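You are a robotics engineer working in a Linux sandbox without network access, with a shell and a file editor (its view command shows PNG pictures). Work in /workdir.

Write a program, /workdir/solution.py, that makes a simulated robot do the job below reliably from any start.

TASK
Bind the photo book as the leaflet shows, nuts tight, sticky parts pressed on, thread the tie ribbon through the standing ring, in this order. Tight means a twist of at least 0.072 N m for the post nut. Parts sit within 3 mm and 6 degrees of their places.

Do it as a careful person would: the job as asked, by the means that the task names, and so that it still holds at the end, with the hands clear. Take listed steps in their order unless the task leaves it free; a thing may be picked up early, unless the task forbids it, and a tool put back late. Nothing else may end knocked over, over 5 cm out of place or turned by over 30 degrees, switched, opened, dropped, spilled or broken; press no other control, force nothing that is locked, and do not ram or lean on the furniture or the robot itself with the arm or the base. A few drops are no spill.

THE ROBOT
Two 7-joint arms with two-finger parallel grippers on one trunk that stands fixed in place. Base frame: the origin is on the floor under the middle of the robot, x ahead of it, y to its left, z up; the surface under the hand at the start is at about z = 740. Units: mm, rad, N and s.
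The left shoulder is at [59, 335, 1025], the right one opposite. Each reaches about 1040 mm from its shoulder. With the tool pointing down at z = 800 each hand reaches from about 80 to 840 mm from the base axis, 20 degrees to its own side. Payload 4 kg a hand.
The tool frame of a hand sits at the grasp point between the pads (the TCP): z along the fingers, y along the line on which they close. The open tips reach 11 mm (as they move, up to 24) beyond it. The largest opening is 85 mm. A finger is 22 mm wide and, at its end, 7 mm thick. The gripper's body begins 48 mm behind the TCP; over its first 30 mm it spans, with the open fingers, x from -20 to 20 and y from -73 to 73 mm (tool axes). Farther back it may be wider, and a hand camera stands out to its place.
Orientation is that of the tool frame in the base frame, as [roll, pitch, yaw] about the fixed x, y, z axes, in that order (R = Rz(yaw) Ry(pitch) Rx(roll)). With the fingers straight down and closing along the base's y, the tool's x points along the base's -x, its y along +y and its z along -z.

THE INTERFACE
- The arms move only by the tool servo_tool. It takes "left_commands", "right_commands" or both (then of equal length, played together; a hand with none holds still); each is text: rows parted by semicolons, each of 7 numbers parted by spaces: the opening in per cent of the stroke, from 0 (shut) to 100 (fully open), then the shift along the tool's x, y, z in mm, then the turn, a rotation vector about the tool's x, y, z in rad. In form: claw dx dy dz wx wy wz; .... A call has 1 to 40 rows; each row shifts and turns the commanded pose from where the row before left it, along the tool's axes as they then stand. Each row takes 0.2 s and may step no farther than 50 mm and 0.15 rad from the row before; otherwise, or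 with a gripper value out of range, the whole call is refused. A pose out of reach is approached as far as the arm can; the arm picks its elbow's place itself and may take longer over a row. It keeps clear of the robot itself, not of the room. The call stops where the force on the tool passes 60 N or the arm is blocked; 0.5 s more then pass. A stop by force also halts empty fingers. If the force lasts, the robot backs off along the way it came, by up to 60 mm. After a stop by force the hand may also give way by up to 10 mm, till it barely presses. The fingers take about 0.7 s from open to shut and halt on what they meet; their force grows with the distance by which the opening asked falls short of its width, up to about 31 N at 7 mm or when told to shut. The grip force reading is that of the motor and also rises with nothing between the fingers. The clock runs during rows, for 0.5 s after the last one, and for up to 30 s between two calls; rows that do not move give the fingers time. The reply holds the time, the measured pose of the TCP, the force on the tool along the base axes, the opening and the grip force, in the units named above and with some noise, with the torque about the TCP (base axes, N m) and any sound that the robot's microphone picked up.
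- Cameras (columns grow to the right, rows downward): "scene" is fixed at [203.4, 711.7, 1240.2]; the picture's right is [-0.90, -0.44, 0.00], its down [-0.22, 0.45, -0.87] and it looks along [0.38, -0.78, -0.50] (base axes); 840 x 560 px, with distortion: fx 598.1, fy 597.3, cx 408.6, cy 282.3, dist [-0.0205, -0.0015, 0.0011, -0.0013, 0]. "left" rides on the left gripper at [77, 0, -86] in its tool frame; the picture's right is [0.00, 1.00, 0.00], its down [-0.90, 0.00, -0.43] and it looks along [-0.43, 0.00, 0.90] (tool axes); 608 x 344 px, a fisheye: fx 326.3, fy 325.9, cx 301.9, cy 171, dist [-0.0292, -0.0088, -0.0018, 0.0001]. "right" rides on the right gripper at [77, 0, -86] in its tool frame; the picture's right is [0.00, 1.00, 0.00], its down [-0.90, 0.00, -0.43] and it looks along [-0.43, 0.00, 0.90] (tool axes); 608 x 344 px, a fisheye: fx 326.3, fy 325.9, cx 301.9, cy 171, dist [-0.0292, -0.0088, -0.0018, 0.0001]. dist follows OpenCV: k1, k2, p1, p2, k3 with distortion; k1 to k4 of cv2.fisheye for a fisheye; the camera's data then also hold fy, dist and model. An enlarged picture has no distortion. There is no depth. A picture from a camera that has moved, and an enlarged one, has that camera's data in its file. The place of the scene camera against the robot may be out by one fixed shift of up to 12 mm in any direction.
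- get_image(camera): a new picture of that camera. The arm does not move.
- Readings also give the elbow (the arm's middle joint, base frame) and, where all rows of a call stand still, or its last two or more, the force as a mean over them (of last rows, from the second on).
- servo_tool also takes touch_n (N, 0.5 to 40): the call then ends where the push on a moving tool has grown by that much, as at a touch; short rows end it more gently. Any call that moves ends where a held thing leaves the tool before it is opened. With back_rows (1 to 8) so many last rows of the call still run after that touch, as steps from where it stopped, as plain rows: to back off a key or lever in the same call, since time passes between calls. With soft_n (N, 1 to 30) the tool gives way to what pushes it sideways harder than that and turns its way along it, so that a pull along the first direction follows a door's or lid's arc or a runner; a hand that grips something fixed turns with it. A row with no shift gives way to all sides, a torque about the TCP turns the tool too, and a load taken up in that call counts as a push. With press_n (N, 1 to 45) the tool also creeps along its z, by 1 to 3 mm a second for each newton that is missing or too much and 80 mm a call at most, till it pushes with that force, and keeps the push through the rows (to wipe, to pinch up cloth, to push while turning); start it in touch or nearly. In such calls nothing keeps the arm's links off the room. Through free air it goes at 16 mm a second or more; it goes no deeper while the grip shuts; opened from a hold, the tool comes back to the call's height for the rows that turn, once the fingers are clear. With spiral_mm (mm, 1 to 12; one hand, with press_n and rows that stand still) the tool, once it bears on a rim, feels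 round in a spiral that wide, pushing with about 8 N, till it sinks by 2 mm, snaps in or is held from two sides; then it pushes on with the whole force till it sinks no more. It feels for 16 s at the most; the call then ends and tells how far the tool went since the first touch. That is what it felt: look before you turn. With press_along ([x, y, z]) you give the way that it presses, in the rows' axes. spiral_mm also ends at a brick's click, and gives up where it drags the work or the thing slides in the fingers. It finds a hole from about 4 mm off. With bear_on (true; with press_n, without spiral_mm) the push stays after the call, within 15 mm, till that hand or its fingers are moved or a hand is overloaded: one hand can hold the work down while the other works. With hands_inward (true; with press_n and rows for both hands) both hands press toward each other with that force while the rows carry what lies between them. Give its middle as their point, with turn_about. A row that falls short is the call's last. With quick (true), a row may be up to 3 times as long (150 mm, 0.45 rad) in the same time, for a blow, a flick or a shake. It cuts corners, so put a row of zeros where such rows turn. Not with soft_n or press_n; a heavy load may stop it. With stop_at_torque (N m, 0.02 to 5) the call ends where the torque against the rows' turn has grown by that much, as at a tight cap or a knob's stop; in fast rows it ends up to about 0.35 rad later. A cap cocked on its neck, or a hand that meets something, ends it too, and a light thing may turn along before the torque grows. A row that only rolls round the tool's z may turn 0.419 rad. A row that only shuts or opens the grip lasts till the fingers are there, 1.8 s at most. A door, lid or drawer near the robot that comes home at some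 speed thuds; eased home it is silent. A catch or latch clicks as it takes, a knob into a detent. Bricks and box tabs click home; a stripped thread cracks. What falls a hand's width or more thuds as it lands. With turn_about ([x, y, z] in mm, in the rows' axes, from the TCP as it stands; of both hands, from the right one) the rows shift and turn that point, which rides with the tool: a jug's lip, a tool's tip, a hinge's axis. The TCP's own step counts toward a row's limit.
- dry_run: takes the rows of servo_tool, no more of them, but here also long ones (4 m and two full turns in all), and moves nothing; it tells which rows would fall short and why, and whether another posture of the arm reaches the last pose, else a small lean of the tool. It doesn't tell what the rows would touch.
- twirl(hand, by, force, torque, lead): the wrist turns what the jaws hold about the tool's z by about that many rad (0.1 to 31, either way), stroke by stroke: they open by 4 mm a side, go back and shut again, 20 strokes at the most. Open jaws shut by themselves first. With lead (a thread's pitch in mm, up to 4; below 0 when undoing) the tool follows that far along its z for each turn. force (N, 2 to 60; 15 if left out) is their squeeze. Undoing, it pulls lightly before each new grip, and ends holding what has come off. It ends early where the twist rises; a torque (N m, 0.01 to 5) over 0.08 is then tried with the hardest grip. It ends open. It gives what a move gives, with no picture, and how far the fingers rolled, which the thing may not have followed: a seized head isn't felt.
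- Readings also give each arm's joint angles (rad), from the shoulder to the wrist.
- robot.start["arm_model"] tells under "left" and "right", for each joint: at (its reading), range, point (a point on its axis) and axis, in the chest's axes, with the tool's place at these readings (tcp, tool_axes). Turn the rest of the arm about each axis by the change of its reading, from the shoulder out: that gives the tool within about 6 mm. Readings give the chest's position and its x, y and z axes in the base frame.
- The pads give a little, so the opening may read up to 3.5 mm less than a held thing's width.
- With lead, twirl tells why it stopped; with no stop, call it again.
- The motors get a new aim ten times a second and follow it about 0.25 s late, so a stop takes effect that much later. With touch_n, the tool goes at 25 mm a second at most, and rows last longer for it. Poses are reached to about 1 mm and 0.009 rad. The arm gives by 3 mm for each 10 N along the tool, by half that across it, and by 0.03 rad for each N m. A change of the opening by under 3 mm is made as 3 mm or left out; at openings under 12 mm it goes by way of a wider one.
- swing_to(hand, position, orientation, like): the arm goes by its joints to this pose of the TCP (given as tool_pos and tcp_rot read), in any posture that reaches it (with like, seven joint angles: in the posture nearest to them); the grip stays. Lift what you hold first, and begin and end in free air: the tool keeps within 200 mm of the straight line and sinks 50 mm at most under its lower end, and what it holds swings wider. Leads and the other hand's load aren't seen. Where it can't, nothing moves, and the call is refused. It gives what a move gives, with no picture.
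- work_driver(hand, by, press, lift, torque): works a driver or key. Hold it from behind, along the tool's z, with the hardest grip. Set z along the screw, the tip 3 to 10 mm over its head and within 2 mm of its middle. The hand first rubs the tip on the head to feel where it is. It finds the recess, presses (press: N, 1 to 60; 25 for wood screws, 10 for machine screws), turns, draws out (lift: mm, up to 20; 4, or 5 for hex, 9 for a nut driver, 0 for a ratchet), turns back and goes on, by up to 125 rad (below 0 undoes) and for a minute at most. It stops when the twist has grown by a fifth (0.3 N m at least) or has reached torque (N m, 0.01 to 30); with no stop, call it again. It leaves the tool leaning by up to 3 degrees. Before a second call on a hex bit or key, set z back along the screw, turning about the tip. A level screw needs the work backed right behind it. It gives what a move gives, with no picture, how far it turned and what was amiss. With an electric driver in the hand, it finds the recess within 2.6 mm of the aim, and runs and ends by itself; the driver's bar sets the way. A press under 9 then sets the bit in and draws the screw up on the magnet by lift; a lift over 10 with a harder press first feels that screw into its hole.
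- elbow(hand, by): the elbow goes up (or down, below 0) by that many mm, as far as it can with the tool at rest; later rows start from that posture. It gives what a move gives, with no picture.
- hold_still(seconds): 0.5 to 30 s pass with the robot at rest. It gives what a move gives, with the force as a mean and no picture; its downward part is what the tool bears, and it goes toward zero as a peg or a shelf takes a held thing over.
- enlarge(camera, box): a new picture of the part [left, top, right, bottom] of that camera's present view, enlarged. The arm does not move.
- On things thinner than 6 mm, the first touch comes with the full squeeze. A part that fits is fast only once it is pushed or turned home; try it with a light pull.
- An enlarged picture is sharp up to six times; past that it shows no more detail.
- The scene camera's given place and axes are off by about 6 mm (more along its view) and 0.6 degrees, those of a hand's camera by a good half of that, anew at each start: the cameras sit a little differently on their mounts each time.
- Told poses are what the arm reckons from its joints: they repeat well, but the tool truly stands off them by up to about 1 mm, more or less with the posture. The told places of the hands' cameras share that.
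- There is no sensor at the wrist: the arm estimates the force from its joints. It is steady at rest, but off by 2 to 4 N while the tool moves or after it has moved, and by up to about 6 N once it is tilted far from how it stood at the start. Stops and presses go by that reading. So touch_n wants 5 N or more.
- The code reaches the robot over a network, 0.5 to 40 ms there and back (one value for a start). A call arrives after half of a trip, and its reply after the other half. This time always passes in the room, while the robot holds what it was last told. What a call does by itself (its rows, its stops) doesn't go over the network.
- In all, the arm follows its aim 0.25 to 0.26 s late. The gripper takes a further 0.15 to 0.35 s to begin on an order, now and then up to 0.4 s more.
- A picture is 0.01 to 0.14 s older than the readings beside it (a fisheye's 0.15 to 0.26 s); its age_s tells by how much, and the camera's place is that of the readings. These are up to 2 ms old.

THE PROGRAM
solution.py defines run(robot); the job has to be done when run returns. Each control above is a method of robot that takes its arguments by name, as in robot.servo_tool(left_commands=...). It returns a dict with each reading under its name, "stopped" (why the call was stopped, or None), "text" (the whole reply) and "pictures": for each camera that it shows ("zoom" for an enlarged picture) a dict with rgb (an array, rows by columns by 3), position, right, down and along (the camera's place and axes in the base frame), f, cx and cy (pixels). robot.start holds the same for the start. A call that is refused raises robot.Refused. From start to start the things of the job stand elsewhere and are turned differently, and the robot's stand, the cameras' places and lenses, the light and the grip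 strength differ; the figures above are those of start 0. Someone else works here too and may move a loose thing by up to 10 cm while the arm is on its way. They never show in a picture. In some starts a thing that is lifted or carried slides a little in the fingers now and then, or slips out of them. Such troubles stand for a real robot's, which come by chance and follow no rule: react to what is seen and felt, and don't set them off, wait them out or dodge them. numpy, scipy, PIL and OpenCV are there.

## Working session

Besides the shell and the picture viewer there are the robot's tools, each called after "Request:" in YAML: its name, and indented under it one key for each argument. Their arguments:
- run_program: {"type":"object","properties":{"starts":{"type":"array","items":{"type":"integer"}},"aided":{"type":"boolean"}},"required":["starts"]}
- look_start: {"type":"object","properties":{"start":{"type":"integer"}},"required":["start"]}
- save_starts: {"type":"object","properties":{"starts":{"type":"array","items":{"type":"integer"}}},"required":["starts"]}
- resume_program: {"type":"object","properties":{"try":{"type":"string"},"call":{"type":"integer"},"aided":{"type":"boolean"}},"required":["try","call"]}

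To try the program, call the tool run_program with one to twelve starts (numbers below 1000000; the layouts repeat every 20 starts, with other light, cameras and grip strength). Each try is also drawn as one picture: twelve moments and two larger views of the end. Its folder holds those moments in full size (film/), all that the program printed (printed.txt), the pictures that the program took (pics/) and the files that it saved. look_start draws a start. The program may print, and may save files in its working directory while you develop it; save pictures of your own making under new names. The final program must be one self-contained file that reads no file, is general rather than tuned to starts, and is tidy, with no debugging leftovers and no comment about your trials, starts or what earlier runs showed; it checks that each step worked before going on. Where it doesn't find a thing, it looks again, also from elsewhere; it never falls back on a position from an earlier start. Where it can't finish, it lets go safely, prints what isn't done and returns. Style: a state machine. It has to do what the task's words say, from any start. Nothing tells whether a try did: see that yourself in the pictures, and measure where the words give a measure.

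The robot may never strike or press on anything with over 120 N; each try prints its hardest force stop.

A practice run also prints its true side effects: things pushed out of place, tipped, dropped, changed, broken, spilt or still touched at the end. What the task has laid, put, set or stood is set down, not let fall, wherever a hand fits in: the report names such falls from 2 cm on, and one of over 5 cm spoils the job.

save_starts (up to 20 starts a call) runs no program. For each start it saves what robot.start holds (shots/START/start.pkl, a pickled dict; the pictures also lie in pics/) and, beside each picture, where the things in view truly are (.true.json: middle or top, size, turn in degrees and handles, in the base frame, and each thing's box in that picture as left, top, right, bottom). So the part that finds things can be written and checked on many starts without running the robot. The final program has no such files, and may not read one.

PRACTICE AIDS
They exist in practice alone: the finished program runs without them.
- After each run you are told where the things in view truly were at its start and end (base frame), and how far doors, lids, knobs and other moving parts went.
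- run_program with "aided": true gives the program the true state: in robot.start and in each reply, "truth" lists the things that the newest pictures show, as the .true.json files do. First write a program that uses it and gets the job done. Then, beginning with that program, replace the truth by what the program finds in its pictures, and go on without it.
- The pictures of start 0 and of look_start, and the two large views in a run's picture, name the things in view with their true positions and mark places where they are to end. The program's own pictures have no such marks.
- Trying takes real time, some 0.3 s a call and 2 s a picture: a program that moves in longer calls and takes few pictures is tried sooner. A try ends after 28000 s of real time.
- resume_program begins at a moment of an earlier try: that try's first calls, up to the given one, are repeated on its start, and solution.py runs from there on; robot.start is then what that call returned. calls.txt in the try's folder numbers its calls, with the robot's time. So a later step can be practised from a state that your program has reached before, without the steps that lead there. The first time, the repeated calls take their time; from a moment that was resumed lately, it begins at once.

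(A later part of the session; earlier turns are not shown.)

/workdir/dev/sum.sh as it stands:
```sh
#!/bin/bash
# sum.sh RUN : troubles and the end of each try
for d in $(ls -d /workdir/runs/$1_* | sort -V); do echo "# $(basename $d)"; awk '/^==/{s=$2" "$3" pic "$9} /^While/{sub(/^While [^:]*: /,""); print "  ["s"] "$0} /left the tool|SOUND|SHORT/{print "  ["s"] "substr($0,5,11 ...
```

Request:
run_program:
  starts: [128,135,130,121,136,123,132,127,139,124,133,137]

```text
start 128: the program ran to its end; ended at 2550 s after 1326 calls; force stops 0; side effects: book ribbon is still touched; picture: runs/057_start128/film.png
truly, at the start (base frame, mm): green cover tag middle [602.0, -287.0, 755.0], turned -90.0 degrees; back cover middle [510.0, -116.0, 775.0], turned 82.0 degrees; blue photo page middle [584.0, 266.0, 756.0], turned -92.0 degrees; spacer strip middle [685.0, -104.0, 755.0], turned -90.0 degrees; yellow photo page middle [666.0, 396.0, 756.0], turned -89.0 degrees; spacer strip middle [685.0, -152.0, 755.0], turned -90.0 degrees; purple photo page middle [501.0, 265.0, 756.0], turned -88.0 degrees; spacer strip middle [685.0, -200.0, 755.0], turned -90.0 degrees; orange photo page middle [667.0, 266.0, 756.0], turned -91.0 degrees; spacer strip middle [685.0, -248.0, 755.0], turned -90.0 degrees; teal photo page middle [500.0, 395.0, 756.0], turned -89.0 degrees; spacer strip middle [685.0, -296.0, 755.0], turned -90.0 degrees; front cover middle [583.0, 396.0, 755.0], turned -90.0 degrees; heart sticker middle [520.0, -192.0, 756.0], turned -90.0 degrees; standing ring middle [546.0, -204.0, 756.0], turned -109.0 degrees; post nut middle [521.0, -336.0, 748.0], turned 61.0 degrees
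truly, at the end (base frame, mm): green cover tag middle [685.0, 8.0, 789.0], turned -90.0 degrees; back cover middle [685.0, 55.0, 809.0], turned -91.0 degrees; blue photo page middle [685.0, 55.0, 795.0], turned -91.0 degrees; spacer strip middle [686.0, 99.0, 796.0], turned -90.0 degrees; yellow photo page middle [685.0, 55.0, 800.0], turned -91.0 degrees; spacer strip middle [685.0, 99.0, 801.0], turned -91.0 degrees; purple photo page middle [685.0, 54.0, 805.0], turned -91.0 degrees; spacer strip middle [686.0, 98.0, 806.0], turned -91.0 degrees; orange photo page middle [685.0, 55.0, 810.0], turned -91.0 degrees; spacer strip middle [686.0, 99.0, 811.0], turned -90.0 degrees; teal photo page middle [684.0, 55.0, 815.0], turned -91.0 degrees; spacer strip middle [685.0, 99.0, 816.0], turned -91.0 degrees; front cover middle [684.0, 56.0, 819.0], turned -91.0 degrees; white cover tag middle [683.0, 11.0, 822.0], turned -91.0 degrees; heart sticker middle [686.0, 68.0, 823.0], turned -89.0 degrees; standing ring middle [682.0, 22.0, 833.0], turned -91.0 degrees

start 135: the program ran to its end; ended at 1164 s after 678 calls; force stops 0; side effects: none; picture: runs/057_start135/film.png
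truly, at the start (base frame, mm): green cover tag middle [552.0, -337.0, 756.0], turned -90.0 degrees; back cover middle [523.0, -363.0, 772.0], turned -134.0 degrees; blue photo page middle [561.0, 205.0, 756.0], turned -94.0 degrees; spacer strip middle [635.0, -154.0, 755.0], turned -90.0 degrees; yellow photo page middle [648.0, 333.0, 756.0], turned -91.0 degrees; spacer strip middle [635.0, -202.0, 755.0], turned -90.0 degrees; purple photo page middle [478.0, 208.0, 756.0], turned -90.0 degrees; spacer strip middle [635.0, -250.0, 755.0], turned -90.0 degrees; orange photo page middle [644.0, 203.0, 756.0], turned -93.0 degrees; spacer strip middle [635.0, -298.0, 755.0], turned -90.0 degrees; teal photo page middle [482.0, 338.0, 756.0], turned -91.0 degrees; spacer strip middle [635.0, -346.0, 755.0], turned -90.0 degrees; front cover middle [565.0, 335.0, 755.0], turned -92.0 degrees; white cover tag middle [469.0, -165.0, 755.0], turned -90.0 degrees; heart sticker middle [470.0, -242.0, 756.0], turned -90.0 degrees; standing ring middle [642.0, -205.0, 767.0], turned -144.0 degrees
truly, at the end (base frame, mm): green cover tag middle [636.0, -40.0, 789.0], turned -89.0 degrees; back cover middle [635.0, 5.0, 809.0], turned -89.0 degrees; blue photo page middle [561.0, 205.0, 756.0], turned -94.0 degrees; spacer strip middle [635.0, -154.0, 755.0], turned -90.0 degrees; yellow photo page middle [648.0, 333.0, 756.0], turned -91.0 degrees; spacer strip middle [636.0, -201.0, 755.0], turned -90.0 degrees; purple photo page middle [478.0, 208.0, 756.0], turned -90.0 degrees; spacer strip middle [635.0, -250.0, 755.0], turned -90.0 degrees; orange photo page middle [644.0, 203.0, 756.0], turned -93.0 degrees; spacer strip middle [635.0, -298.0, 755.0], turned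 -90.0 degrees; teal photo page middle [482.0, 338.0, 756.0], turned -91.0 degrees; spacer strip middle [635.0, -346.0, 755.0], turned -90.0 degrees; front cover middle [565.0, 335.0, 755.0], turned -92.0 degrees; white cover tag middle [636.0, -41.0, 794.0], turned -89.0 degrees; heart sticker middle [635.0, 17.0, 795.0], turned -89.0 degrees; standing ring middle [636.0, -29.0, 804.0], turned 90.0 degrees

start 130: the program ran to its end; ended at 2194 s after 1124 calls; force stops 0; side effects: none; picture: runs/057_start130/film.png
truly, at the start (base frame, mm): green cover tag middle [501.0, -287.0, 755.0], turned -86.0 degrees; back cover middle [447.0, -251.0, 770.0], turned -114.0 degrees; blue photo page middle [512.0, 235.0, 756.0], turned -90.0 degrees; spacer strip middle [570.0, -99.0, 755.0], turned -86.0 degrees; yellow photo page middle [592.0, 367.0, 756.0], turned -87.0 degrees; spacer strip middle [574.0, -146.0, 755.0], turned -86.0 degrees; purple photo page middle [429.0, 232.0, 756.0], turned -86.0 degrees; spacer strip middle [577.0, -194.0, 755.0], turned -86.0 degrees; orange photo page middle [595.0, 237.0, 756.0], turned -89.0 degrees; spacer strip middle [581.0, -242.0, 755.0], turned -86.0 degrees; teal photo page middle [426.0, 362.0, 756.0], turned -87.0 degrees; spacer strip middle [584.0, -290.0, 755.0], turned -86.0 degrees; front cover middle [509.0, 365.0, 755.0], turned -88.0 degrees; white cover tag middle [405.0, -122.0, 755.0], turned -86.0 degrees; heart sticker middle [412.0, -199.0, 756.0], turned -86.0 degrees; standing ring middle [545.0, -265.0, 756.0], turned -66.0 degrees
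truly, at the end (base frame, mm): green cover tag middle [586.0, 10.0, 789.0], turned -90.0 degrees; back cover middle [585.0, 56.0, 809.0], turned -90.0 degrees; blue photo page middle [585.0, 56.0, 795.0], turned -90.0 degrees; spacer strip middle [585.0, 99.0, 796.0], turned -90.0 degrees; yellow photo page middle [585.0, 56.0, 800.0], turned -91.0 degrees; spacer strip middle [585.0, 100.0, 801.0], turned -91.0 degrees; purple photo page middle [585.0, 56.0, 805.0], turned -91.0 degrees; spacer strip middle [586.0, 101.0, 806.0], turned -90.0 degrees; orange photo page middle [585.0, 56.0, 810.0], turned -91.0 degrees; spacer strip middle [584.0, 100.0, 811.0], turned -91.0 degrees; teal photo page middle [585.0, 56.0, 815.0], turned -91.0 degrees; spacer strip middle [584.0, 101.0, 816.0], turned -90.0 degrees; front cover middle [584.0, 57.0, 819.0], turned -90.0 degrees; white cover tag middle [584.0, 12.0, 822.0], turned -91.0 degrees; heart sticker middle [584.0, 69.0, 823.0], turned -90.0 degrees; standing ring middle [584.0, 23.0, 833.0], turned 90.0 degrees

start 121: the program ran to its end; ended at 2330 s after 1164 calls; force stops 0; side effects: none; picture: runs/057_start121/film.png
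truly, at the start (base frame, mm): green cover tag middle [436.0, -399.0, 755.0], turned -89.0 degrees; back cover middle [389.0, -205.0, 774.0], turned -174.0 degrees; blue photo page middle [470.0, 166.0, 756.0], turned -91.0 degrees; spacer strip middle [515.0, -214.0, 755.0], turned -89.0 degrees; yellow photo page middle [550.0, 298.0, 756.0], turned -88.0 degrees; spacer strip middle [516.0, -262.0, 755.0], turned -89.0 degrees; purple photo page middle [387.0, 164.0, 756.0], turned -87.0 degrees; spacer strip middle [517.0, -310.0, 755.0], turned -89.0 degrees; orange photo page middle [553.0, 168.0, 756.0], turned -90.0 degrees; spacer strip middle [518.0, -358.0, 755.0], turned -89.0 degrees; teal photo page middle [384.0, 294.0, 756.0], turned -88.0 degrees; spacer strip middle [519.0, -406.0, 755.0], turned -89.0 degrees; front cover middle [467.0, 296.0, 755.0], turned -89.0 degrees; white cover tag middle [349.0, -229.0, 755.0], turned -89.0 degrees; heart sticker middle [352.0, -306.0, 756.0], turned -89.0 degrees; standing ring middle [468.0, -274.0, 759.0], turned 125.0 degrees
truly, at the end (base frame, mm): green cover tag middle [536.0, -90.0, 789.0], turned -90.0 degrees; back cover middle [535.0, -44.0, 809.0], turned -90.0 degrees; blue photo page middle [535.0, -44.0, 795.0], turned -90.0 degrees; spacer strip middle [535.0, 0.0, 796.0], turned -90.0 degrees; yellow photo page middle [535.0, -44.0, 800.0], turned -90.0 degrees; spacer strip middle [535.0, 0.0, 801.0], turned -91.0 degrees; purple photo page middle [534.0, -44.0, 805.0], turned -90.0 degrees; spacer strip middle [535.0, 0.0, 806.0], turned -90.0 degrees; orange photo page middle [534.0, -44.0, 810.0], turned -90.0 degrees; spacer strip middle [534.0, 0.0, 811.0], turned -90.0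 degrees; teal photo page middle [534.0, -44.0, 815.0], turned -90.0 degrees; spacer strip middle [534.0, 0.0, 816.0], turned -89.0 degrees; front cover middle [534.0, -43.0, 819.0], turned -89.0 degrees; white cover tag middle [535.0, -89.0, 822.0], turned -89.0 degrees; heart sticker middle [534.0, -32.0, 823.0], turned -89.0 degrees; standing ring middle [534.0, -77.0, 833.0], turned 91.0 degrees

start 136: the program ran to its end; ended at 2063 s after 1041 calls; force stops 0; side effects: none; picture: runs/057_start136/film.png
truly, at the start (base frame, mm): green cover tag middle [486.0, -306.0, 755.0], turned -87.0 degrees; back cover middle [479.0, -151.0, 773.0], turned -87.0 degrees; blue photo page middle [503.0, 282.0, 756.0], turned -98.0 degrees; spacer strip middle [561.0, -119.0, 755.0], turned -87.0 degrees; yellow photo page middle [599.0, 403.0, 756.0], turned -95.0 degrees; spacer strip middle [563.0, -167.0, 755.0], turned -87.0 degrees; purple photo page middle [421.0, 291.0, 756.0], turned -94.0 degrees; spacer strip middle [565.0, -215.0, 755.0], turned -87.0 degrees; orange photo page middle [586.0, 274.0, 756.0], turned -97.0 degrees; spacer strip middle [567.0, -263.0, 755.0], turned -87.0 degrees; teal photo page middle [434.0, 420.0, 756.0], turned -95.0 degrees; spacer strip middle [570.0, -311.0, 755.0], turned -87.0 degrees; front cover middle [516.0, 411.0, 755.0], turned -96.0 degrees; white cover tag middle [395.0, -138.0, 755.0], turned -87.0 degrees; heart sticker middle [400.0, -215.0, 756.0], turned -87.0 degrees; standing ring middle [382.0, -129.0, 766.0], turned 53.0 degrees
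truly, at the end (base frame, mm): green cover tag middle [587.0, 11.0, 790.0], turned -90.0 degrees; back cover middle [585.0, 56.0, 810.0], turned -90.0 degrees; blue photo page middle [585.0, 56.0, 796.0], turned -89.0 degrees; spacer strip middle [585.0, 100.0, 796.0], turned -89.0 degrees; yellow photo page middle [585.0, 56.0, 801.0], turned -90.0 degrees; spacer strip middle [584.0, 100.0, 801.0], turned -89.0 degrees; purple photo page middle [585.0, 57.0, 806.0], turned -90.0 degrees; spacer strip middle [584.0, 101.0, 806.0], turned -90.0 degrees; orange photo page middle [585.0, 57.0, 811.0], turned -90.0 degrees; spacer strip middle [584.0, 101.0, 811.0], turned -90.0 degrees; teal photo page middle [585.0, 57.0, 816.0], turned -90.0 degrees; spacer strip middle [584.0, 101.0, 816.0], turned -89.0 degrees; front cover middle [585.0, 57.0, 820.0], turned -89.0 degrees; white cover tag middle [586.0, 12.0, 823.0], turned -89.0 degrees; heart sticker middle [585.0, 69.0, 823.0], turned -89.0 degrees; standing ring middle [586.0, 24.0, 834.0], turned -89.0 degrees

start 123: the program ran to its end; ended at 2194 s after 1112 calls; force stops 0; side effects: none; picture: runs/057_start123/film.png
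truly, at the start (base frame, mm): green cover tag middle [502.0, -287.0, 755.0], turned -90.0 degrees; back cover middle [467.0, -115.0, 774.0], turned -162.0 degrees; blue photo page middle [493.0, 242.0, 756.0], turned -93.0 degrees; spacer strip middle [585.0, -104.0, 755.0], turned -90.0 degrees; yellow photo page middle [578.0, 371.0, 756.0], turned -90.0 degrees; spacer strip middle [585.0, -152.0, 755.0], turned -90.0 degrees; purple photo page middle [410.0, 243.0, 756.0], turned -89.0 degrees; spacer strip middle [585.0, -200.0, 755.0], turned -90.0 degrees; orange photo page middle [576.0, 241.0, 756.0], turned -92.0 degrees; spacer strip middle [585.0, -248.0, 755.0], turned -90.0 degrees; teal photo page middle [412.0, 373.0, 756.0], turned -90.0 degrees; spacer strip middle [586.0, -295.0, 755.0], turned -94.0 degrees; front cover middle [495.0, 372.0, 755.0], turned -91.0 degrees; white cover tag middle [419.0, -115.0, 755.0], turned -90.0 degrees; heart sticker middle [420.0, -192.0, 756.0], turned -90.0 degrees; standing ring middle [556.0, -341.0, 750.0], turned -7.0 degrees
truly, at the end (base frame, mm): green cover tag middle [585.0, 11.0, 789.0], turned -90.0 degrees; back cover middle [585.0, 57.0, 809.0], turned -90.0 degrees; blue photo page middle [585.0, 56.0, 795.0], turned -90.0 degrees; spacer strip middle [585.0, 100.0, 796.0], turned -90.0 degrees; yellow photo page middle [585.0, 57.0, 800.0], turned -90.0 degrees; spacer strip middle [585.0, 100.0, 801.0], turned -89.0 degrees; purple photo page middle [585.0, 57.0, 805.0], turned -90.0 degrees; spacer strip middle [584.0, 101.0, 806.0], turned -90.0 degrees; orange photo page middle [585.0, 57.0, 810.0], turned -90.0 degrees; spacer strip middle [584.0, 101.0, 811.0], turned -91.0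 degrees; teal photo page middle [585.0, 57.0, 815.0], turned -90.0 degrees; spacer strip middle [584.0, 101.0, 816.0], turned -90.0 degrees; front cover middle [585.0, 58.0, 819.0], turned -90.0 degrees; white cover tag middle [584.0, 12.0, 822.0], turned -90.0 degrees; heart sticker middle [585.0, 69.0, 823.0], turned -90.0 degrees; standing ring middle [584.0, 24.0, 833.0], turned -90.0 degrees

start 132: the program ran to its end; ended at 1004 s after 572 calls; force stops 0; side effects: none; picture: runs/057_start132/film.png
truly, at the start (base frame, mm): green cover tag middle [398.0, -376.0, 755.0], turned -87.0 degrees; back cover middle [391.0, -221.0, 773.0], turned -87.0 degrees; blue photo page middle [400.0, 190.0, 756.0], turned -90.0 degrees; spacer strip middle [473.0, -190.0, 755.0], turned -87.0 degrees; yellow photo page middle [478.0, 323.0, 756.0], turned -87.0 degrees; spacer strip middle [475.0, -238.0, 755.0], turned -87.0 degrees; purple photo page middle [318.0, 187.0, 756.0], turned -86.0 degrees; spacer strip middle [477.0, -285.0, 755.0], turned -87.0 degrees; orange photo page middle [483.0, 193.0, 756.0], turned -89.0 degrees; spacer strip middle [479.0, -333.0, 755.0], turned -87.0 degrees; teal photo page middle [313.0, 317.0, 756.0], turned -87.0 degrees; spacer strip middle [481.0, -381.0, 755.0], turned -87.0 degrees; front cover middle [396.0, 320.0, 755.0], turned -88.0 degrees; white cover tag middle [308.0, -208.0, 755.0], turned -87.0 degrees; heart sticker middle [312.0, -285.0, 756.0], turned -87.0 degrees; standing ring middle [350.0, -398.0, 756.0], turned -14.0 degrees
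truly, at the end (base frame, mm): green cover tag middle [485.0, -90.0, 790.0], turned -90.0 degrees; back cover middle [485.0, -44.0, 810.0], turned -90.0 degrees; blue photo page middle [400.0, 190.0, 756.0], turned -90.0 degrees; spacer strip middle [472.0, -191.0, 755.0], turned -87.0 degrees; yellow photo page middle [478.0, 323.0, 756.0], turned -87.0 degrees; spacer strip middle [475.0, -238.0, 755.0], turned -87.0 degrees; purple photo page middle [318.0, 187.0, 756.0], turned -86.0 degrees; spacer strip middle [477.0, -286.0, 755.0], turned -87.0 degrees; orange photo page middle [483.0, 193.0, 756.0], turned -89.0 degrees; spacer strip middle [480.0, -334.0, 755.0], turned -87.0 degrees; teal photo page middle [313.0, 317.0, 756.0], turned -87.0 degrees; spacer strip middle [482.0, -382.0, 755.0], turned -87.0 degrees; front cover middle [396.0, 320.0, 755.0], turned -88.0 degrees; white cover tag middle [486.0, -89.0, 795.0], turned -90.0 degrees; heart sticker middle [485.0, -32.0, 796.0], turned -90.0 degrees; standing ring middle [487.0, -79.0, 806.0], turned 91.0 degrees

start 127: the program ran to its end; ended at 2231 s after 1154 calls; force stops 0; side effects: none; picture: runs/057_start127/film.png
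truly, at the start (base frame, mm): green cover tag middle [497.0, -441.0, 755.0], turned -91.0 degrees; back cover middle [470.0, -268.0, 774.0], turned 102.0 degrees; blue photo page middle [509.0, 88.0, 756.0], turned -95.0 degrees; spacer strip middle [582.0, -258.0, 755.0], turned -83.0 degrees; yellow photo page middle [599.0, 214.0, 756.0], turned -92.0 degrees; spacer strip middle [581.0, -308.0, 755.0], turned -94.0 degrees; purple photo page middle [426.0, 93.0, 756.0], turned -91.0 degrees; spacer strip middle [581.0, -355.0, 755.0], turned -91.0 degrees; orange photo page middle [592.0, 84.0, 756.0], turned -94.0 degrees; spacer strip middle [580.0, -403.0, 755.0], turned -91.0 degrees; teal photo page middle [433.0, 223.0, 756.0], turned -92.0 degrees; spacer strip middle [580.0, -451.0, 755.0], turned -91.0 degrees; front cover middle [516.0, 218.0, 755.0], turned -93.0 degrees; white cover tag middle [416.0, -268.0, 755.0], turned -91.0 degrees; heart sticker middle [416.0, -345.0, 756.0], turned -91.0 degrees; standing ring middle [602.0, -277.0, 756.0], turned -175.0 degrees
truly, at the end (base frame, mm): green cover tag middle [585.0, -140.0, 789.0], turned -90.0 degrees; back cover middle [585.0, -94.0, 809.0], turned -90.0 degrees; blue photo page middle [585.0, -94.0, 795.0], turned -90.0 degrees; spacer strip middle [585.0, -50.0, 796.0], turned -90.0 degrees; yellow photo page middle [585.0, -93.0, 800.0], turned -89.0 degrees; spacer strip middle [585.0, -50.0, 801.0], turned -90.0 degrees; purple photo page middle [585.0, -94.0, 805.0], turned -90.0 degrees; spacer strip middle [585.0, -50.0, 806.0], turned -90.0 degrees; orange photo page middle [585.0, -94.0, 810.0], turned -90.0 degrees; spacer strip middle [585.0, -50.0, 811.0], turned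 -90.0 degrees; teal photo page middle [585.0, -94.0, 815.0], turned -90.0 degrees; spacer strip middle [585.0, -50.0, 816.0], turned -90.0 degrees; front cover middle [585.0, -93.0, 819.0], turned -90.0 degrees; white cover tag middle [584.0, -139.0, 822.0], turned -90.0 degrees; heart sticker middle [584.0, -83.0, 823.0], turned -90.0 degrees; standing ring middle [584.0, -126.0, 833.0], turned -90.0 degrees

start 139: the program ran to its end; ended at 2335 s after 1213 calls; force stops 0; side effects: none; picture: runs/057_start139/film.png
truly, at the start (base frame, mm): green cover tag middle [452.0, -387.0, 755.0], turned -90.0 degrees; back cover middle [423.0, -228.0, 774.0], turned 69.0 degrees; blue photo page middle [473.0, 193.0, 756.0], turned -88.0 degrees; spacer strip middle [535.0, -204.0, 755.0], turned -90.0 degrees; yellow photo page middle [546.0, 329.0, 756.0], turned -85.0 degrees; spacer strip middle [535.0, -252.0, 755.0], turned -90.0 degrees; purple photo page middle [390.0, 187.0, 756.0], turned -84.0 degrees; spacer strip middle [535.0, -300.0, 755.0], turned -90.0 degrees; orange photo page middle [556.0, 199.0, 756.0], turned -87.0 degrees; spacer strip middle [535.0, -348.0, 755.0], turned -90.0 degrees; teal photo page middle [381.0, 317.0, 756.0], turned -85.0 degrees; spacer strip middle [535.0, -396.0, 755.0], turned -90.0 degrees; front cover middle [464.0, 323.0, 755.0], turned -86.0 degrees; white cover tag middle [369.0, -215.0, 755.0], turned -90.0 degrees; heart sticker middle [370.0, -292.0, 756.0], turned -90.0 degrees; standing ring middle [336.0, -274.0, 755.0], turned -56.0 degrees
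truly, at the end (base frame, mm): green cover tag middle [535.0, -91.0, 789.0], turned -89.0 degrees; back cover middle [537.0, -46.0, 809.0], turned -90.0 degrees; blue photo page middle [536.0, -46.0, 795.0], turned -90.0 degrees; spacer strip middle [537.0, -2.0, 796.0], turned -90.0 degrees; yellow photo page middle [537.0, -46.0, 800.0], turned -91.0 degrees; spacer strip middle [537.0, -2.0, 801.0], turned -90.0 degrees; purple photo page middle [538.0, -47.0, 805.0], turned -90.0 degrees; spacer strip middle [537.0, -2.0, 806.0], turned -90.0 degrees; orange photo page middle [537.0, -47.0, 810.0], turned -90.0 degrees; spacer strip middle [537.0, -2.0, 811.0], turned -90.0 degrees; teal photo page middle [537.0, -47.0, 815.0], turned -89.0 degrees; spacer strip middle [537.0, -2.0, 816.0], turned -88.0 degrees; front cover middle [537.0, -46.0, 819.0], turned -89.0 degrees; white cover tag middle [538.0, -91.0, 822.0], turned -89.0 degrees; heart sticker middle [538.0, -34.0, 823.0], turned -89.0 degrees; standing ring middle [537.0, -80.0, 833.0], turned 90.0 degrees

start 124: the program ran to its end; ended at 2028 s after 1024 calls; force stops 0; side effects: none; picture: runs/057_start124/film.png
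truly, at the start (base frame, mm): green cover tag middle [492.0, -407.0, 755.0], turned -88.0 degrees; back cover middle [442.0, -248.0, 774.0], turned -63.0 degrees; blue photo page middle [488.0, 177.0, 756.0], turned -92.0 degrees; spacer strip middle [568.0, -221.0, 755.0], turned -88.0 degrees; yellow photo page middle [571.0, 308.0, 756.0], turned -89.0 degrees; spacer strip middle [570.0, -269.0, 755.0], turned -88.0 degrees; purple photo page middle [405.0, 177.0, 756.0], turned -88.0 degrees; spacer strip middle [572.0, -316.0, 755.0], turned -88.0 degrees; orange photo page middle [571.0, 178.0, 756.0], turned -91.0 degrees; spacer strip middle [574.0, -364.0, 755.0], turned -88.0 degrees; teal photo page middle [405.0, 307.0, 756.0], turned -89.0 degrees; spacer strip middle [576.0, -412.0, 755.0], turned -88.0 degrees; front cover middle [488.0, 307.0, 755.0], turned -90.0 degrees; white cover tag middle [403.0, -238.0, 755.0], turned -88.0 degrees; heart sticker middle [407.0, -315.0, 756.0], turned -88.0 degrees; standing ring middle [582.0, -343.0, 756.0], turned 171.0 degrees
truly, at the end (base frame, mm): green cover tag middle [585.0, -89.0, 789.0], turned -90.0 degrees; back cover middle [585.0, -43.0, 809.0], turned -90.0 degrees; blue photo page middle [585.0, -44.0, 795.0], turned -90.0 degrees; spacer strip middle [585.0, 0.0, 796.0], turned -90.0 degrees; yellow photo page middle [585.0, -43.0, 800.0], turned -89.0 degrees; spacer strip middle [584.0, 1.0, 801.0], turned -88.0 degrees; purple photo page middle [584.0, -43.0, 805.0], turned -90.0 degrees; spacer strip middle [585.0, 1.0, 806.0], turned -90.0 degrees; orange photo page middle [584.0, -43.0, 810.0], turned -90.0 degrees; spacer strip middle [584.0, 1.0, 811.0], turned -90.0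 degrees; teal photo page middle [584.0, -43.0, 815.0], turned -90.0 degrees; spacer strip middle [584.0, 1.0, 816.0], turned -89.0 degrees; front cover middle [584.0, -42.0, 819.0], turned -90.0 degrees; white cover tag middle [585.0, -87.0, 822.0], turned -90.0 degrees; heart sticker middle [584.0, -31.0, 823.0], turned -89.0 degrees; standing ring middle [584.0, -76.0, 833.0], turned 91.0 degrees

start 133: the program ran to its end; ended at 2586 s after 1314 calls; force stops 0; side effects: book ribbon is still touched; picture: runs/057_start133/film.png
truly, at the start (base frame, mm): green cover tag middle [452.0, -287.0, 755.0], turned -90.0 degrees; back cover middle [394.0, -121.0, 774.0], turned 132.0 degrees; blue photo page middle [453.0, 238.0, 756.0], turned -95.0 degrees; spacer strip middle [535.0, -104.0, 755.0], turned -90.0 degrees; yellow photo page middle [544.0, 363.0, 756.0], turned -92.0 degrees; spacer strip middle [535.0, -152.0, 755.0], turned -90.0 degrees; purple photo page middle [371.0, 243.0, 756.0], turned -91.0 degrees; spacer strip middle [535.0, -200.0, 755.0], turned -90.0 degrees; orange photo page middle [536.0, 234.0, 756.0], turned -94.0 degrees; spacer strip middle [535.0, -248.0, 755.0], turned -90.0 degrees; teal photo page middle [378.0, 373.0, 756.0], turned -92.0 degrees; spacer strip middle [535.0, -296.0, 755.0], turned -90.0 degrees; front cover middle [461.0, 368.0, 755.0], turned -93.0 degrees; white cover tag middle [369.0, -115.0, 755.0], turned -90.0 degrees; heart sticker middle [370.0, -192.0, 756.0], turned -90.0 degrees; standing ring middle [405.0, -306.0, 756.0], turned 36.0 degrees
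truly, at the end (base frame, mm): green cover tag middle [535.0, 11.0, 789.0], turned -90.0 degrees; back cover middle [535.0, 56.0, 809.0], turned -90.0 degrees; blue photo page middle [536.0, 56.0, 795.0], turned -90.0 degrees; spacer strip middle [536.0, 100.0, 796.0], turned -90.0 degrees; yellow photo page middle [535.0, 57.0, 800.0], turned -90.0 degrees; spacer strip middle [536.0, 101.0, 801.0], turned -90.0 degrees; purple photo page middle [535.0, 57.0, 805.0], turned -89.0 degrees; spacer strip middle [536.0, 101.0, 806.0], turned -89.0 degrees; orange photo page middle [535.0, 57.0, 810.0], turned -90.0 degrees; spacer strip middle [536.0, 101.0, 811.0], turned -90.0 degrees; teal photo page middle [535.0, 57.0, 815.0], turned -90.0 degrees; spacer strip middle [535.0, 101.0, 816.0], turned -90.0 degrees; front cover middle [535.0, 57.0, 819.0], turned -90.0 degrees; white cover tag middle [535.0, 13.0, 822.0], turned -90.0 degrees; heart sticker middle [535.0, 69.0, 823.0], turned -90.0 degrees; standing ring middle [535.0, 25.0, 833.0], turned 90.0 degrees

start 137: the program ran to its end; ended at 2194 s after 1360 calls; force stops 0; side effects: none; picture: runs/057_start137/film.png
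truly, at the start (base frame, mm): green cover tag middle [580.0, -326.0, 755.0], turned -93.0 degrees; back cover middle [589.0, -171.0, 773.0], turned -93.0 degrees; blue photo page middle [600.0, 206.0, 756.0], turned -97.0 degrees; spacer strip middle [673.0, -148.0, 755.0], turned -93.0 degrees; yellow photo page middle [695.0, 328.0, 756.0], turned -94.0 degrees; spacer strip middle [670.0, -196.0, 755.0], turned -93.0 degrees; purple photo page middle [517.0, 214.0, 756.0], turned -93.0 degrees; spacer strip middle [668.0, -244.0, 755.0], turned -93.0 degrees; orange photo page middle [682.0, 198.0, 756.0], turned -96.0 degrees; spacer strip middle [665.0, -292.0, 755.0], turned -93.0 degrees; teal photo page middle [529.0, 344.0, 756.0], turned -94.0 degrees; spacer strip middle [662.0, -339.0, 755.0], turned -89.0 degrees; front cover middle [612.0, 336.0, 755.0], turned -95.0 degrees; white cover tag middle [507.0, -150.0, 755.0], turned -93.0 degrees; heart sticker middle [503.0, -227.0, 756.0], turned -93.0 degrees; standing ring middle [661.0, -389.0, 750.0], turned 171.0 degrees
truly, at the end (base frame, mm): green cover tag middle [685.0, -40.0, 789.0], turned -90.0 degrees; back cover middle [685.0, 6.0, 809.0], turned -90.0 degrees; blue photo page middle [600.0, 206.0, 756.0], turned -97.0 degrees; spacer strip middle [672.0, -148.0, 755.0], turned -93.0 degrees; yellow photo page middle [695.0, 328.0, 756.0], turned -94.0 degrees; spacer strip middle [670.0, -196.0, 755.0], turned -93.0 degrees; purple photo page middle [517.0, 214.0, 756.0], turned -93.0 degrees; spacer strip middle [667.0, -244.0, 755.0], turned -93.0 degrees; orange photo page middle [682.0, 198.0, 756.0], turned -96.0 degrees; spacer strip middle [664.0, -292.0, 755.0], turned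 -93.0 degrees; teal photo page middle [529.0, 344.0, 756.0], turned -94.0 degrees; spacer strip middle [662.0, -338.0, 755.0], turned -89.0 degrees; front cover middle [612.0, 336.0, 755.0], turned -95.0 degrees; white cover tag middle [686.0, -40.0, 794.0], turned -90.0 degrees; heart sticker middle [685.0, 18.0, 795.0], turned -90.0 degrees; standing ring middle [685.0, -29.0, 804.0], turned 90.0 degrees
```

```bash
cd /workdir; cat src/*.py > solution.py; dev/sum.sh 057; for d in runs/057_*; do echo "$d $(grep '^==' $d/out.txt | tail -6 | awk '{printf "%s:%s ", $3, substr($NF,1,5)}')"; done
```

```text
# 057_start121
  [4 PARK_NUT pic 28] the nut has moved.
  [28 WHITE_TAG pic 140] STOP play/wait/jaws/close_on stopped in row 1 (right hand): the held thing left the tool; the commanded pose i
  [28 WHITE_TAG pic 140] the jaws have not closed on the white tag.
  END DONE (last 31 RIBBON pic 159)
# 057_start123
  [24 TIGHTEN_NUT pic 109] the nut does not show on its post.
  [30 RIBBON pic 132] STOP play/go/move/fetch stopped in row 14 (left hand): the held thing left the tool; the commanded pose is now
  [30 RIBBON pic 132] the left arm was stopped on its way.
  END DONE (last 31 RIBBON pic 133)
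# 057_start124
  END DONE (last 29 RIBBON pic 131)
# 057_start127
  [29 RIBBON pic 133] the ribbon does not run well through the standing ring.
  [30 RIBBON pic 143] the ribbon does not run well through the standing ring.
  END DONE (last 31 RIBBON pic 148)
# 057_start128
  [11 SHEET pic 65] STOP play/go/move/carry stopped in row 5 (left hand): the held thing left the tool; the commanded pose is now 
  [11 SHEET pic 65] the left arm was stopped on its way.
  [22 SET_NUT pic 109] STOP play/go/move/take stopped in row 5 (left hand): the held thing left the tool; the commanded pose is now t
  [22 SET_NUT pic 109] the left arm was stopped on its way.
  [30 RING pic 142] STOP play/go/move/travel stopped in row 4 (right hand): the held thing left the tool; the commanded pose is no
  [30 RING pic 142] the right arm was stopped on its way.
  [32 RIBBON pic 151] STOP play/go/pinch_up/pinch_up stopped in row 5 (left hand): the held thing left the tool; the commanded pose 
      if time.time() > T0 + 60 * GUARD: raise TimeoutError("guard") (last 32 RIBBON pic 151)
  TimeoutError: guard (last 32 RIBBON pic 151)
# 057_start130
  [29 RIBBON pic 134] the ribbon does not run well through the standing ring.
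  END DONE (last 30 RIBBON pic 144)
# 057_start132
  END DONE (last 13 RIBBON pic 71)
# 057_start133
  [2 PARK_COVER pic 14] the back cover does not lie in its place.
  [4 PARK_RING pic 27] the standing ring has moved.
  [23 SET_NUT pic 118] STOP play/go/move/carry stopped in row 7 (left hand): the held thing left the tool; the commanded pose is now 
  [23 SET_NUT pic 118] the left arm was stopped on its way.
  [32 RIBBON pic 167] the ribbon's end has not come through the standing ring.
      if time.time() > T0 + 60 * GUARD: raise TimeoutError("guard") (last 33 RIBBON pic 181)
  TimeoutError: guard (last 33 RIBBON pic 181)
# 057_start135
  [13 RIBBON pic 74] the ribbon does not run well through the standing ring.
  [14 RIBBON pic 84] the ribbon does not run well through the standing ring.
  END DONE (last 15 RIBBON pic 89)
# 057_start136
  [28 RING pic 130] STOP play/push/ring_on stopped in row 9 (right hand): the held thing left the tool; the commanded pose is now 
  END DONE (last 29 RIBBON pic 134)
# 057_start137
  [5 PARK_NUT pic 36] the nut has moved.
  [14 RIBBON pic 83] SHORT play/go/break_off/ribbon right hand out of reach, approached as far as the arm can: row 5 (row 5: joint 
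  [14 RIBBON pic 83] the ribbon's end has not come through the standing ring.
  [15 RIBBON pic 93] SHORT play/go/break_off/fetch right hand out of reach, approached as far as the arm can: row 5 (row 5: joint 4
  [15 RIBBON pic 93] no end of the ribbon can be got hold of.
  [16 RIBBON pic 105] no end of the ribbon can be got hold of.
  [17 RIBBON pic 114] STOP play/go/pinch_up/pinch_up stopped in row 6 (right hand): the held thing left the tool; the commanded pose
  [17 RIBBON pic 114] no end of the ribbon can be got hold of.
  [18 RIBBON pic 123] the ribbon does not run well through the standing ring.
  [19 RIBBON pic 138] the ribbon's end has not come through the standing ring.
  END GIVEN_UP (last 19 RIBBON pic 138)
# 057_start139
  [28 RING pic 125] STOP play/go/move/travel stopped in row 4 (right hand): the held thing left the tool; the commanded pose is no
  [28 RING pic 125] the right arm was stopped on its way.
  [29 RING pic 127] STOP play/go/move/take stopped in row 6 (right hand): the held thing left the tool; the commanded pose is now 
  [29 RING pic 127] the right arm was stopped on its way.
  [31 RIBBON pic 139] STOP play/go/pinch_up/pinch_up stopped in row 5 (right hand): the held thing left the tool; the commanded pose
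  [31 RIBBON pic 139] the ribbon's end has not come through the standing ring.
  END DONE (last 32 RIBBON pic 157)
runs/057_start121 TRIM_TAG:02:20 HEART:02:21 WHITE_TAG:02:23 WHITE_TAG:02:24 RING:02:26 RIBBON:02:28 
runs/057_start123 TRIM_TAG:02:18 HEART:02:19 WHITE_TAG:02:21 RING:02:23 RIBBON:02:25 RIBBON:02:26 
runs/057_start124 TIGHTEN_NUT:02:11 TRIM_TAG:02:18 HEART:02:18 WHITE_TAG:02:20 RING:02:22 RIBBON:02:26 
runs/057_start127 HEART:02:17 WHITE_TAG:02:19 RING:02:22 RIBBON:02:24 RIBBON:02:27 RIBBON:02:28 
runs/057_start128 TRIM_TAG:02:22 HEART:02:23 WHITE_TAG:02:25 RING:02:27 RING:02:27 RIBBON:02:31 
runs/057_start130 TRIM_TAG:02:16 HEART:02:16 WHITE_TAG:02:18 RING:02:20 RIBBON:02:24 RIBBON:02:28 
runs/057_start132 PRESS_COVER:01:54 TRIM_TAG:01:55 HEART:01:55 WHITE_TAG:01:56 RING:01:57 RIBBON:01:58 
runs/057_start133 TRIM_TAG:02:25 HEART:02:25 WHITE_TAG:02:27 RING:02:29 RIBBON:02:30 RIBBON:02:34 
runs/057_start135 HEART:01:55 WHITE_TAG:01:56 RING:01:57 RIBBON:01:58 RIBBON:02:01 RIBBON:02:01 
runs/057_start136 TIGHTEN_NUT:02:12 TRIM_TAG:02:18 HEART:02:18 WHITE_TAG:02:20 RING:02:23 RIBBON:02:27 
runs/057_start137 RIBBON:01:58 RIBBON:01:59 RIBBON:02:04 RIBBON:02:09 RIBBON:02:14 RIBBON:02:18 
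runs/057_start139 WHITE_TAG:02:18 RING:02:19 RING:02:20 RING:02:21 RIBBON:02:24 RIBBON:02:30 
```

```bash
cd /workdir; python dev/vm.py 057_start121,057_start123,057_start124,057_start127,057_start130,057_start136,057_start139,057_start132,057_start135,057_start137 5 330 -1; cp tmp/a.png tmp/b.png; python dev/vm.py 057_start127 6 300 133: ; for s in 127 130 135 133 128; do echo "## $s"; awk '/^== .* RIBBON/{p=1} p' runs/057_start$s/out.txt | grep -v "jaws\|ribbon \[.*survey" | cut -c1-170 | head -42; done
```

```text
## 127
== 29 RIBBON call 968 t 1933.2 pic 133 laid 11 fail 0 02:24:18
    ends 133 [(array([ 15., 116.]), 0, np.float64(0.0)), (array([-17., 126.]), 0, np.float64(0.0))] 30 0.2s
    pinch [ 15. 116.] lean 0
    STOP play/go/lower/pinch_up touch [711.0, -109.7, 764.2] [0.4, 0.0, 1.9]
    through root [ 4.26  0.99 -2.49] tip [19.23 -0.06 -9.04] droop 24
    over lean -20 [11.78  1.98 -7.61] corner [-3.38 -0.67  3.13]
    ribbon [141, 142] check/ribbon 1459 [-19.5  -3.5 -14. ] [-14.5   3.   -5.5]
    ribbon [141, 142] check/ribbon 102 [14.5 -2.5 -9. ] [15.5  1.  -5.5]
    ribbon [141, 142] check/ribbon 0
While threading the ribbon: the ribbon does not run well through the standing ring.
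== 30 RIBBON call 1038 t 2041.9 pic 143 laid 11 fail 1 02:27:18
    ribbon [143, 144] check/ribbon 1472 [-19.5  -4.  -14. ] [-14.5   3.   -5.5]
    ribbon [143, 144] check/ribbon 118 [14.5 -3.  -9. ] [16.   1.5 -5.5]
    ribbon [143, 144] check/ribbon 0
    ribbon [146, 147] check/ribbon 1348 [-19.5   0.  -14. ] [-14.5   6.   -5.5]
    ribbon [146, 147] check/ribbon 0
    ribbon [146, 147] check/ribbon 0
While threading the ribbon: the ribbon does not run well through the standing ring.
== 31 RIBBON call 1075 t 2104.9 pic 148 laid 11 fail 2 02:28:20
    ribbon [148, 149] check/ribbon 1318 [-19.5   0.  -14. ] [-14.5   5.5  -5.5]
    ribbon [148, 149] check/ribbon 0
    ribbon [148, 149] check/ribbon 0
    ends 150 [(array([-17., 124.]), 5, np.float64(0.0))] 29 0.1s
    pinch [-17. 124.] lean 0
    STOP play/go/lower/pinch_up touch [719.8, -76.3, 764.3] [-1.3, -1.4, 0.4]
    through root [ 4.19  0.75 -5.38] tip [ 12.25   0.84 -15.42] droop 51
    over lean -20 [11.44  0.06 -4.46] corner [-3.93 -0.89  6.38]
    ribbon [158, 159] check/ribbon 1496 [-19.5  -2.5 -14. ] [-14.5   3.5  -5.5]
    ribbon [158, 159] check/ribbon 1763 [ 14.5  -3.  -14. ] [19.5  3.  -5.5]
    ribbon [158, 159] check/ribbon 1512 [ 42.  -3. -84.] [ 54.   4. -28.]
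END DONE
## 130
== 29 RIBBON call 972 t 1946.7 pic 134 laid 11 fail 0 02:24:57
    ends 134 [(array([-14., 127.]), 0, np.float64(0.0)), (array([ 18., 116.]), -1, np.float64(0.0))] 29 0.1s
    pinch [ 18. 116.] lean 0
    STOP play/go/lower/pinch_up touch [711.8, 39.0, 764.4] [-2.5, 0.3, 2.3]
    through root [ 4.2   0.75 -2.99] tip [23.    0.64 -3.17] droop 1
    over lean -1 [12.32 -1.29 -4.83] corner [-3.29 -0.33  5.12]
    ribbon [142, 143] check/ribbon 0
    ribbon [142, 143] check/ribbon 0
    ribbon [142, 143] check/ribbon 0
While threading the ribbon: the ribbon does not run well through the standing ring.
== 30 RIBBON call 1044 t 2068.5 pic 144 laid 11 fail 1 02:28:00
    ribbon [144, 145] check/ribbon 0
    ribbon [144, 145] check/ribbon 0
    ribbon [144, 145] check/ribbon 0
    ends 146 [(array([-15., 129.]), 6, np.float64(0.0)), (array([16., 62.]), -83, np.float64(3.02))] 24 0.1s
    pinch [-15. 129.] lean 0
    STOP play/go/lower/pinch_up touch [724.8, 73.7, 764.5] [-1.2, 0.0, 1.1]
    through root [ 4.39 -0.   -4.26] tip [ 18.18   0.8  -14.45] droop 36
    over lean -13 [12.21  2.8  -4.82] corner [-3.25  0.22  5.32]
    ribbon [154, 155] check/ribbon 1489 [-19.5  -4.  -14. ] [-14.5   4.   -5.5]
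    ribbon [154, 155] check/ribbon 1832 [ 14.5  -3.5 -14. ] [19.5  2.5 -5.5]
    ribbon [154, 155] check/ribbon 1473 [ 42.  -3. -84.] [ 54.   4. -29.]
END DONE
## 135
== 13 RIBBON call 525 t 921.2 pic 74 laid 0 fail 0 01:58:52
    ends 74 [(array([-16., 126.]), 0, np.float64(0.0)), (array([ 16., 116.]), 0, np.float64(0.0))] 23 0.2s
    pinch [ 16. 116.] lean 11
    STOP play/go/lower/pinch_up touch [757.4, -11.5, 765.3] [0.1, 0.1, 1.9]
    through root [ 4.67  1.17 -2.84] tip [21.01  0.08 -9.43] droop 22
    over lean -5 [12.09 -0.27 -3.79] corner [-3.48 -0.95  3.94]
    ribbon [82, 83] check/ribbon 1477 [-19.5  -5.  -14. ] [-14.5   1.   -5.5]
    ribbon [82, 83] check/ribbon 1671 [ 14.5  -3.5 -14. ] [19.5  3.  -5.5]
    ribbon [82, 83] check/ribbon 0
While threading the ribbon: the ribbon does not run well through the standing ring.
== 14 RIBBON call 597 t 1030.8 pic 84 laid 0 fail 1 02:01:02
    ribbon [84, 85] check/ribbon 1465 [-19.5  -5.  -14. ] [-14.5   1.   -5.5]
    ribbon [84, 85] check/ribbon 1634 [ 14.5  -3.5 -14. ] [19.5  3.  -5.5]
    ribbon [84, 85] check/ribbon 0
    ribbon [87, 88] check/ribbon 1476 [-19.5  -4.  -14. ] [-14.5   2.   -5.5]
    ribbon [87, 88] check/ribbon 1444 [ 14.5  -2.  -14. ] [19.5  4.5 -5.5]
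    ribbon [87, 88] check/ribbon 0
While threading the ribbon: the ribbon does not run well through the standing ring.
== 15 RIBBON call 637 t 1095.5 pic 89 laid 0 fail 2 02:01:51
    ribbon [89, 90] check/ribbon 1430 [-19.5  -4.5 -14. ] [-14.5   2.   -5.5]
    ribbon [89, 90] check/ribbon 1441 [ 14.5  -2.5 -14. ] [19.5  4.5 -5.5]
    ribbon [89, 90] check/ribbon 0
    ribbon [92, 93] check/ribbon 1455 [-19.5  -4.5 -14. ] [-14.5   2.5  -5.5]
    ribbon [92, 93] check/ribbon 1736 [ 14.5  -3.5 -14. ] [19.5  2.  -5.5]
    ribbon [92, 93] check/ribbon 1078 [ 42.  -3. -62.] [ 54.   4. -20.]
END DONE
## 133
== 32 RIBBON call 1159 t 2331.0 pic 167 laid 11 fail 0 02:30:29
    ends 167 [(array([ 19., 115.]), -1, np.float64(0.0)), (array([-13., 126.]), 0, np.float64(0.0))] 23 0.1s
    pinch [ 19. 115.] lean 0
    STOP play/go/lower/pinch_up touch [662.6, 38.3, 764.5] [-1.7, 0.2, 1.2]
    ends 171 [(array([-13., 129.]), 3, np.float64(0.0)), (array([ 45., 100.]), -59, np.float64(3.2))] 29 0.2s
    pinch [-13. 129.] lean 0
    STOP play/go/lower/pinch_up touch [675.2, 71.8, 764.5] [-0.4, -0.9, -0.3]
    through root [ 4.69 -2.47 -4.25] tip [ 16.77  -3.4  -18.5 ] droop 50
While threading the ribbon: the ribbon's end has not come through the standing ring.
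== 33 RIBBON call 1252 t 2481.2 pic 181 laid 11 fail 1 02:34:58
    ribbon [181, 182] check/ribbon 0
    ribbon [181, 182] check/ribbon 0
    ribbon [181, 182] check/ribbon 0
    ends 183 [(array([-38.,  95.]), -15, np.float64(1.16)), (array([40., 95.]), 4, np.float64(1.42))] 37 0.2s
    pinch [-38.  95.] lean 0
    STOP play/go/lower/pinch_up touch [641.9, 92.7, 765.8] [-0.2, -1.3, 0.9]
    through root [ 4.44  3.57 -2.86] tip [ 10.46   7.3  -14.69] droop 59
    over lean -22 [11.99  3.98 -5.9 ] corner [-3.14 -4.07  3.12]
Traceback (most recent call last):
  File "solution.py", line 2433, in run
    st = job.step(st)
  File "solution.py", line 2269, in step
    following = methods[state]()
  File "solution.py", line 2250, in ribbon
    threading.draw(self.use(taker), threading.taking, (lean, lean / 2, 0, 0))
                   ~~~~~~~~^^^^^^^
  File "solution.py", line 1776, in use
    self.rest(self.left if hand is self.right else self.right)
    ~~~~~~~~~^^^^^^^^^^^^^^^^^^^^^^^^^^^^^^^^^^^^^^^^^^^^^^^^^
  File "solution.py", line 1771, in rest
    hand.travel(level(390, y, 940, hand.sign * QUARTER) @ FINGERS_DOWN)
    ~~~~~~~~~~~^^^^^^^^^^^^^^^^^^^^^^^^^^^^^^^^^^^^^^^^^^^^^^^^^^^^^^^^
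  File "solution.py", line 430, in travel
    self.move(above, target)
    ~~~~~~~~~^^^^^^^^^^^^^^^
  File "solution.py", line 404, in move
    if not self.go(*targets, pace=pace):
           ~~~~~~~^^^^^^^^^^^^^^^^^^^^^
  File "solution.py", line 387, in go
    stopped = self.play(self.rows(targets, pace) + [[0] * 6], **options)["stopped"]
              ~~~~~~~~~^^^^^^^^^^^^^^^^^^^^^^^^^^^^^^^^^^^^^^^^^^^^^^^^^
  File "solution.py", line 376, in play
## 128
== 32 RIBBON call 1097 t 2186.1 pic 151 laid 11 fail 0 02:31:51
    ends 151 [(array([ 19., 115.]), -1, np.float64(0.0)), (array([-13., 125.]), -1, np.float64(0.0))] 31 0.1s
    pinch [-13. 125.] lean 16
    STOP play/go/lower/pinch_up touch [815.3, 68.3, 766.4] [-0.3, 0.4, 3.8]
    ends 155 [(array([-39., 101.]), -57, np.float64(1.82)), (array([ 19., 117.]), -8, np.float64(0.0))] 34 0.3s
    pinch [ 19. 117.] lean 17
    STOP play/go/lower/pinch_up touch [806.2, 35.5, 766.5] [-1.8, 0.7, 3.1]
    ends 159 [(array([-43.,  98.]), -59, np.float64(2.9)), (array([ 18., 105.]), 1, np.float64(0.28))] 22 0.2s
    pinch [ 18. 105.] lean 15
    STOP play/go/lower/pinch_up touch [795.0, 36.7, 766.6] [-1.1, 1.0, 2.0]
    STOP play/go/pinch_up/pinch_up stopped in row 5 (left hand): the held thing left the tool; the commanded pose is now the measured one [794.7, 35.8, 781.6] [-0.8, 0.3,
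    ends 163 [(array([-39., 100.]), -59, np.float64(2.4)), (array([ 20., 105.]), 2, np.float64(0.0))] 20 0.3s
    pinch [ 20. 105.] lean 16
    STOP play/go/lower/pinch_up touch [794.2, 34.7, 766.5] [-2.7, 0.8, 2.6]
    STOP play/go/pinch_up/pinch_up stopped in row 5 (left hand): the held thing left the tool; the commanded pose is now the measured one [793.8, 35.0, 782.4] [-0.8, 0.3,
    ends 167 [(array([-37., 102.]), -58, np.float64(1.52)), (array([ 21., 105.]), 0, np.float64(0.0))] 39 0.3s
    pinch [ 21. 105.] lean 15
    STOP play/go/lower/pinch_up touch [794.9, 34.0, 766.4] [-0.8, 0.3, 2.3]
    ends 171 [(array([21., 98.]), -6, np.float64(0.0)), (array([-42., 100.]), -58, np.float64(2.7))] 34 0.3s
    pinch [21. 98.] lean 14
    STOP play/go/lower/pinch_up touch [788.6, 33.1, 766.5] [-1.6, 0.4, 2.3]
    ends 175 [(array([-41., 100.]), -57, np.float64(2.62)), (array([19., 94.]), -17, np.float64(0.0))] 26 0.2s
    pinch [19. 94.] lean 13
    STOP play/go/lower/pinch_up touch [784.7, 33.8, 766.5] [-1.7, 0.4, 3.2]
    through root [ 4.43 -2.55 -2.91] tip [ 17.12  -2.78 -13.42] droop 40
Traceback (most recent call last):
  File "solution.py", line 2433, in run
    st = job.step(st)
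  File "solution.py", line 2269, in step
    following = methods[state]()
  File "solution.py", line 2246, in ribbon
    lean = threading.hand_over(*threading.insert(threading.fetch(self.failures)))
                                ~~~~~~~~~~~~~~~~^^^^^^^^^^^^^^^^^^^^^^^^^^^^^^^^
  File "solution.py", line 1629, in insert
    points = self.survey((-50, 130, 45))
  File "solution.py", line 1578, in survey
    taker.wait()
    ~~~~~~~~~~^^
  File "solution.py", line 400, in wait
    return self.play([[0] * 6] * rows, **options)
           ~~~~~~~~~^^^^^^^^^^^^^^^^^^^^^^^^^^^^^
  File "solution.py", line 376, in play
```

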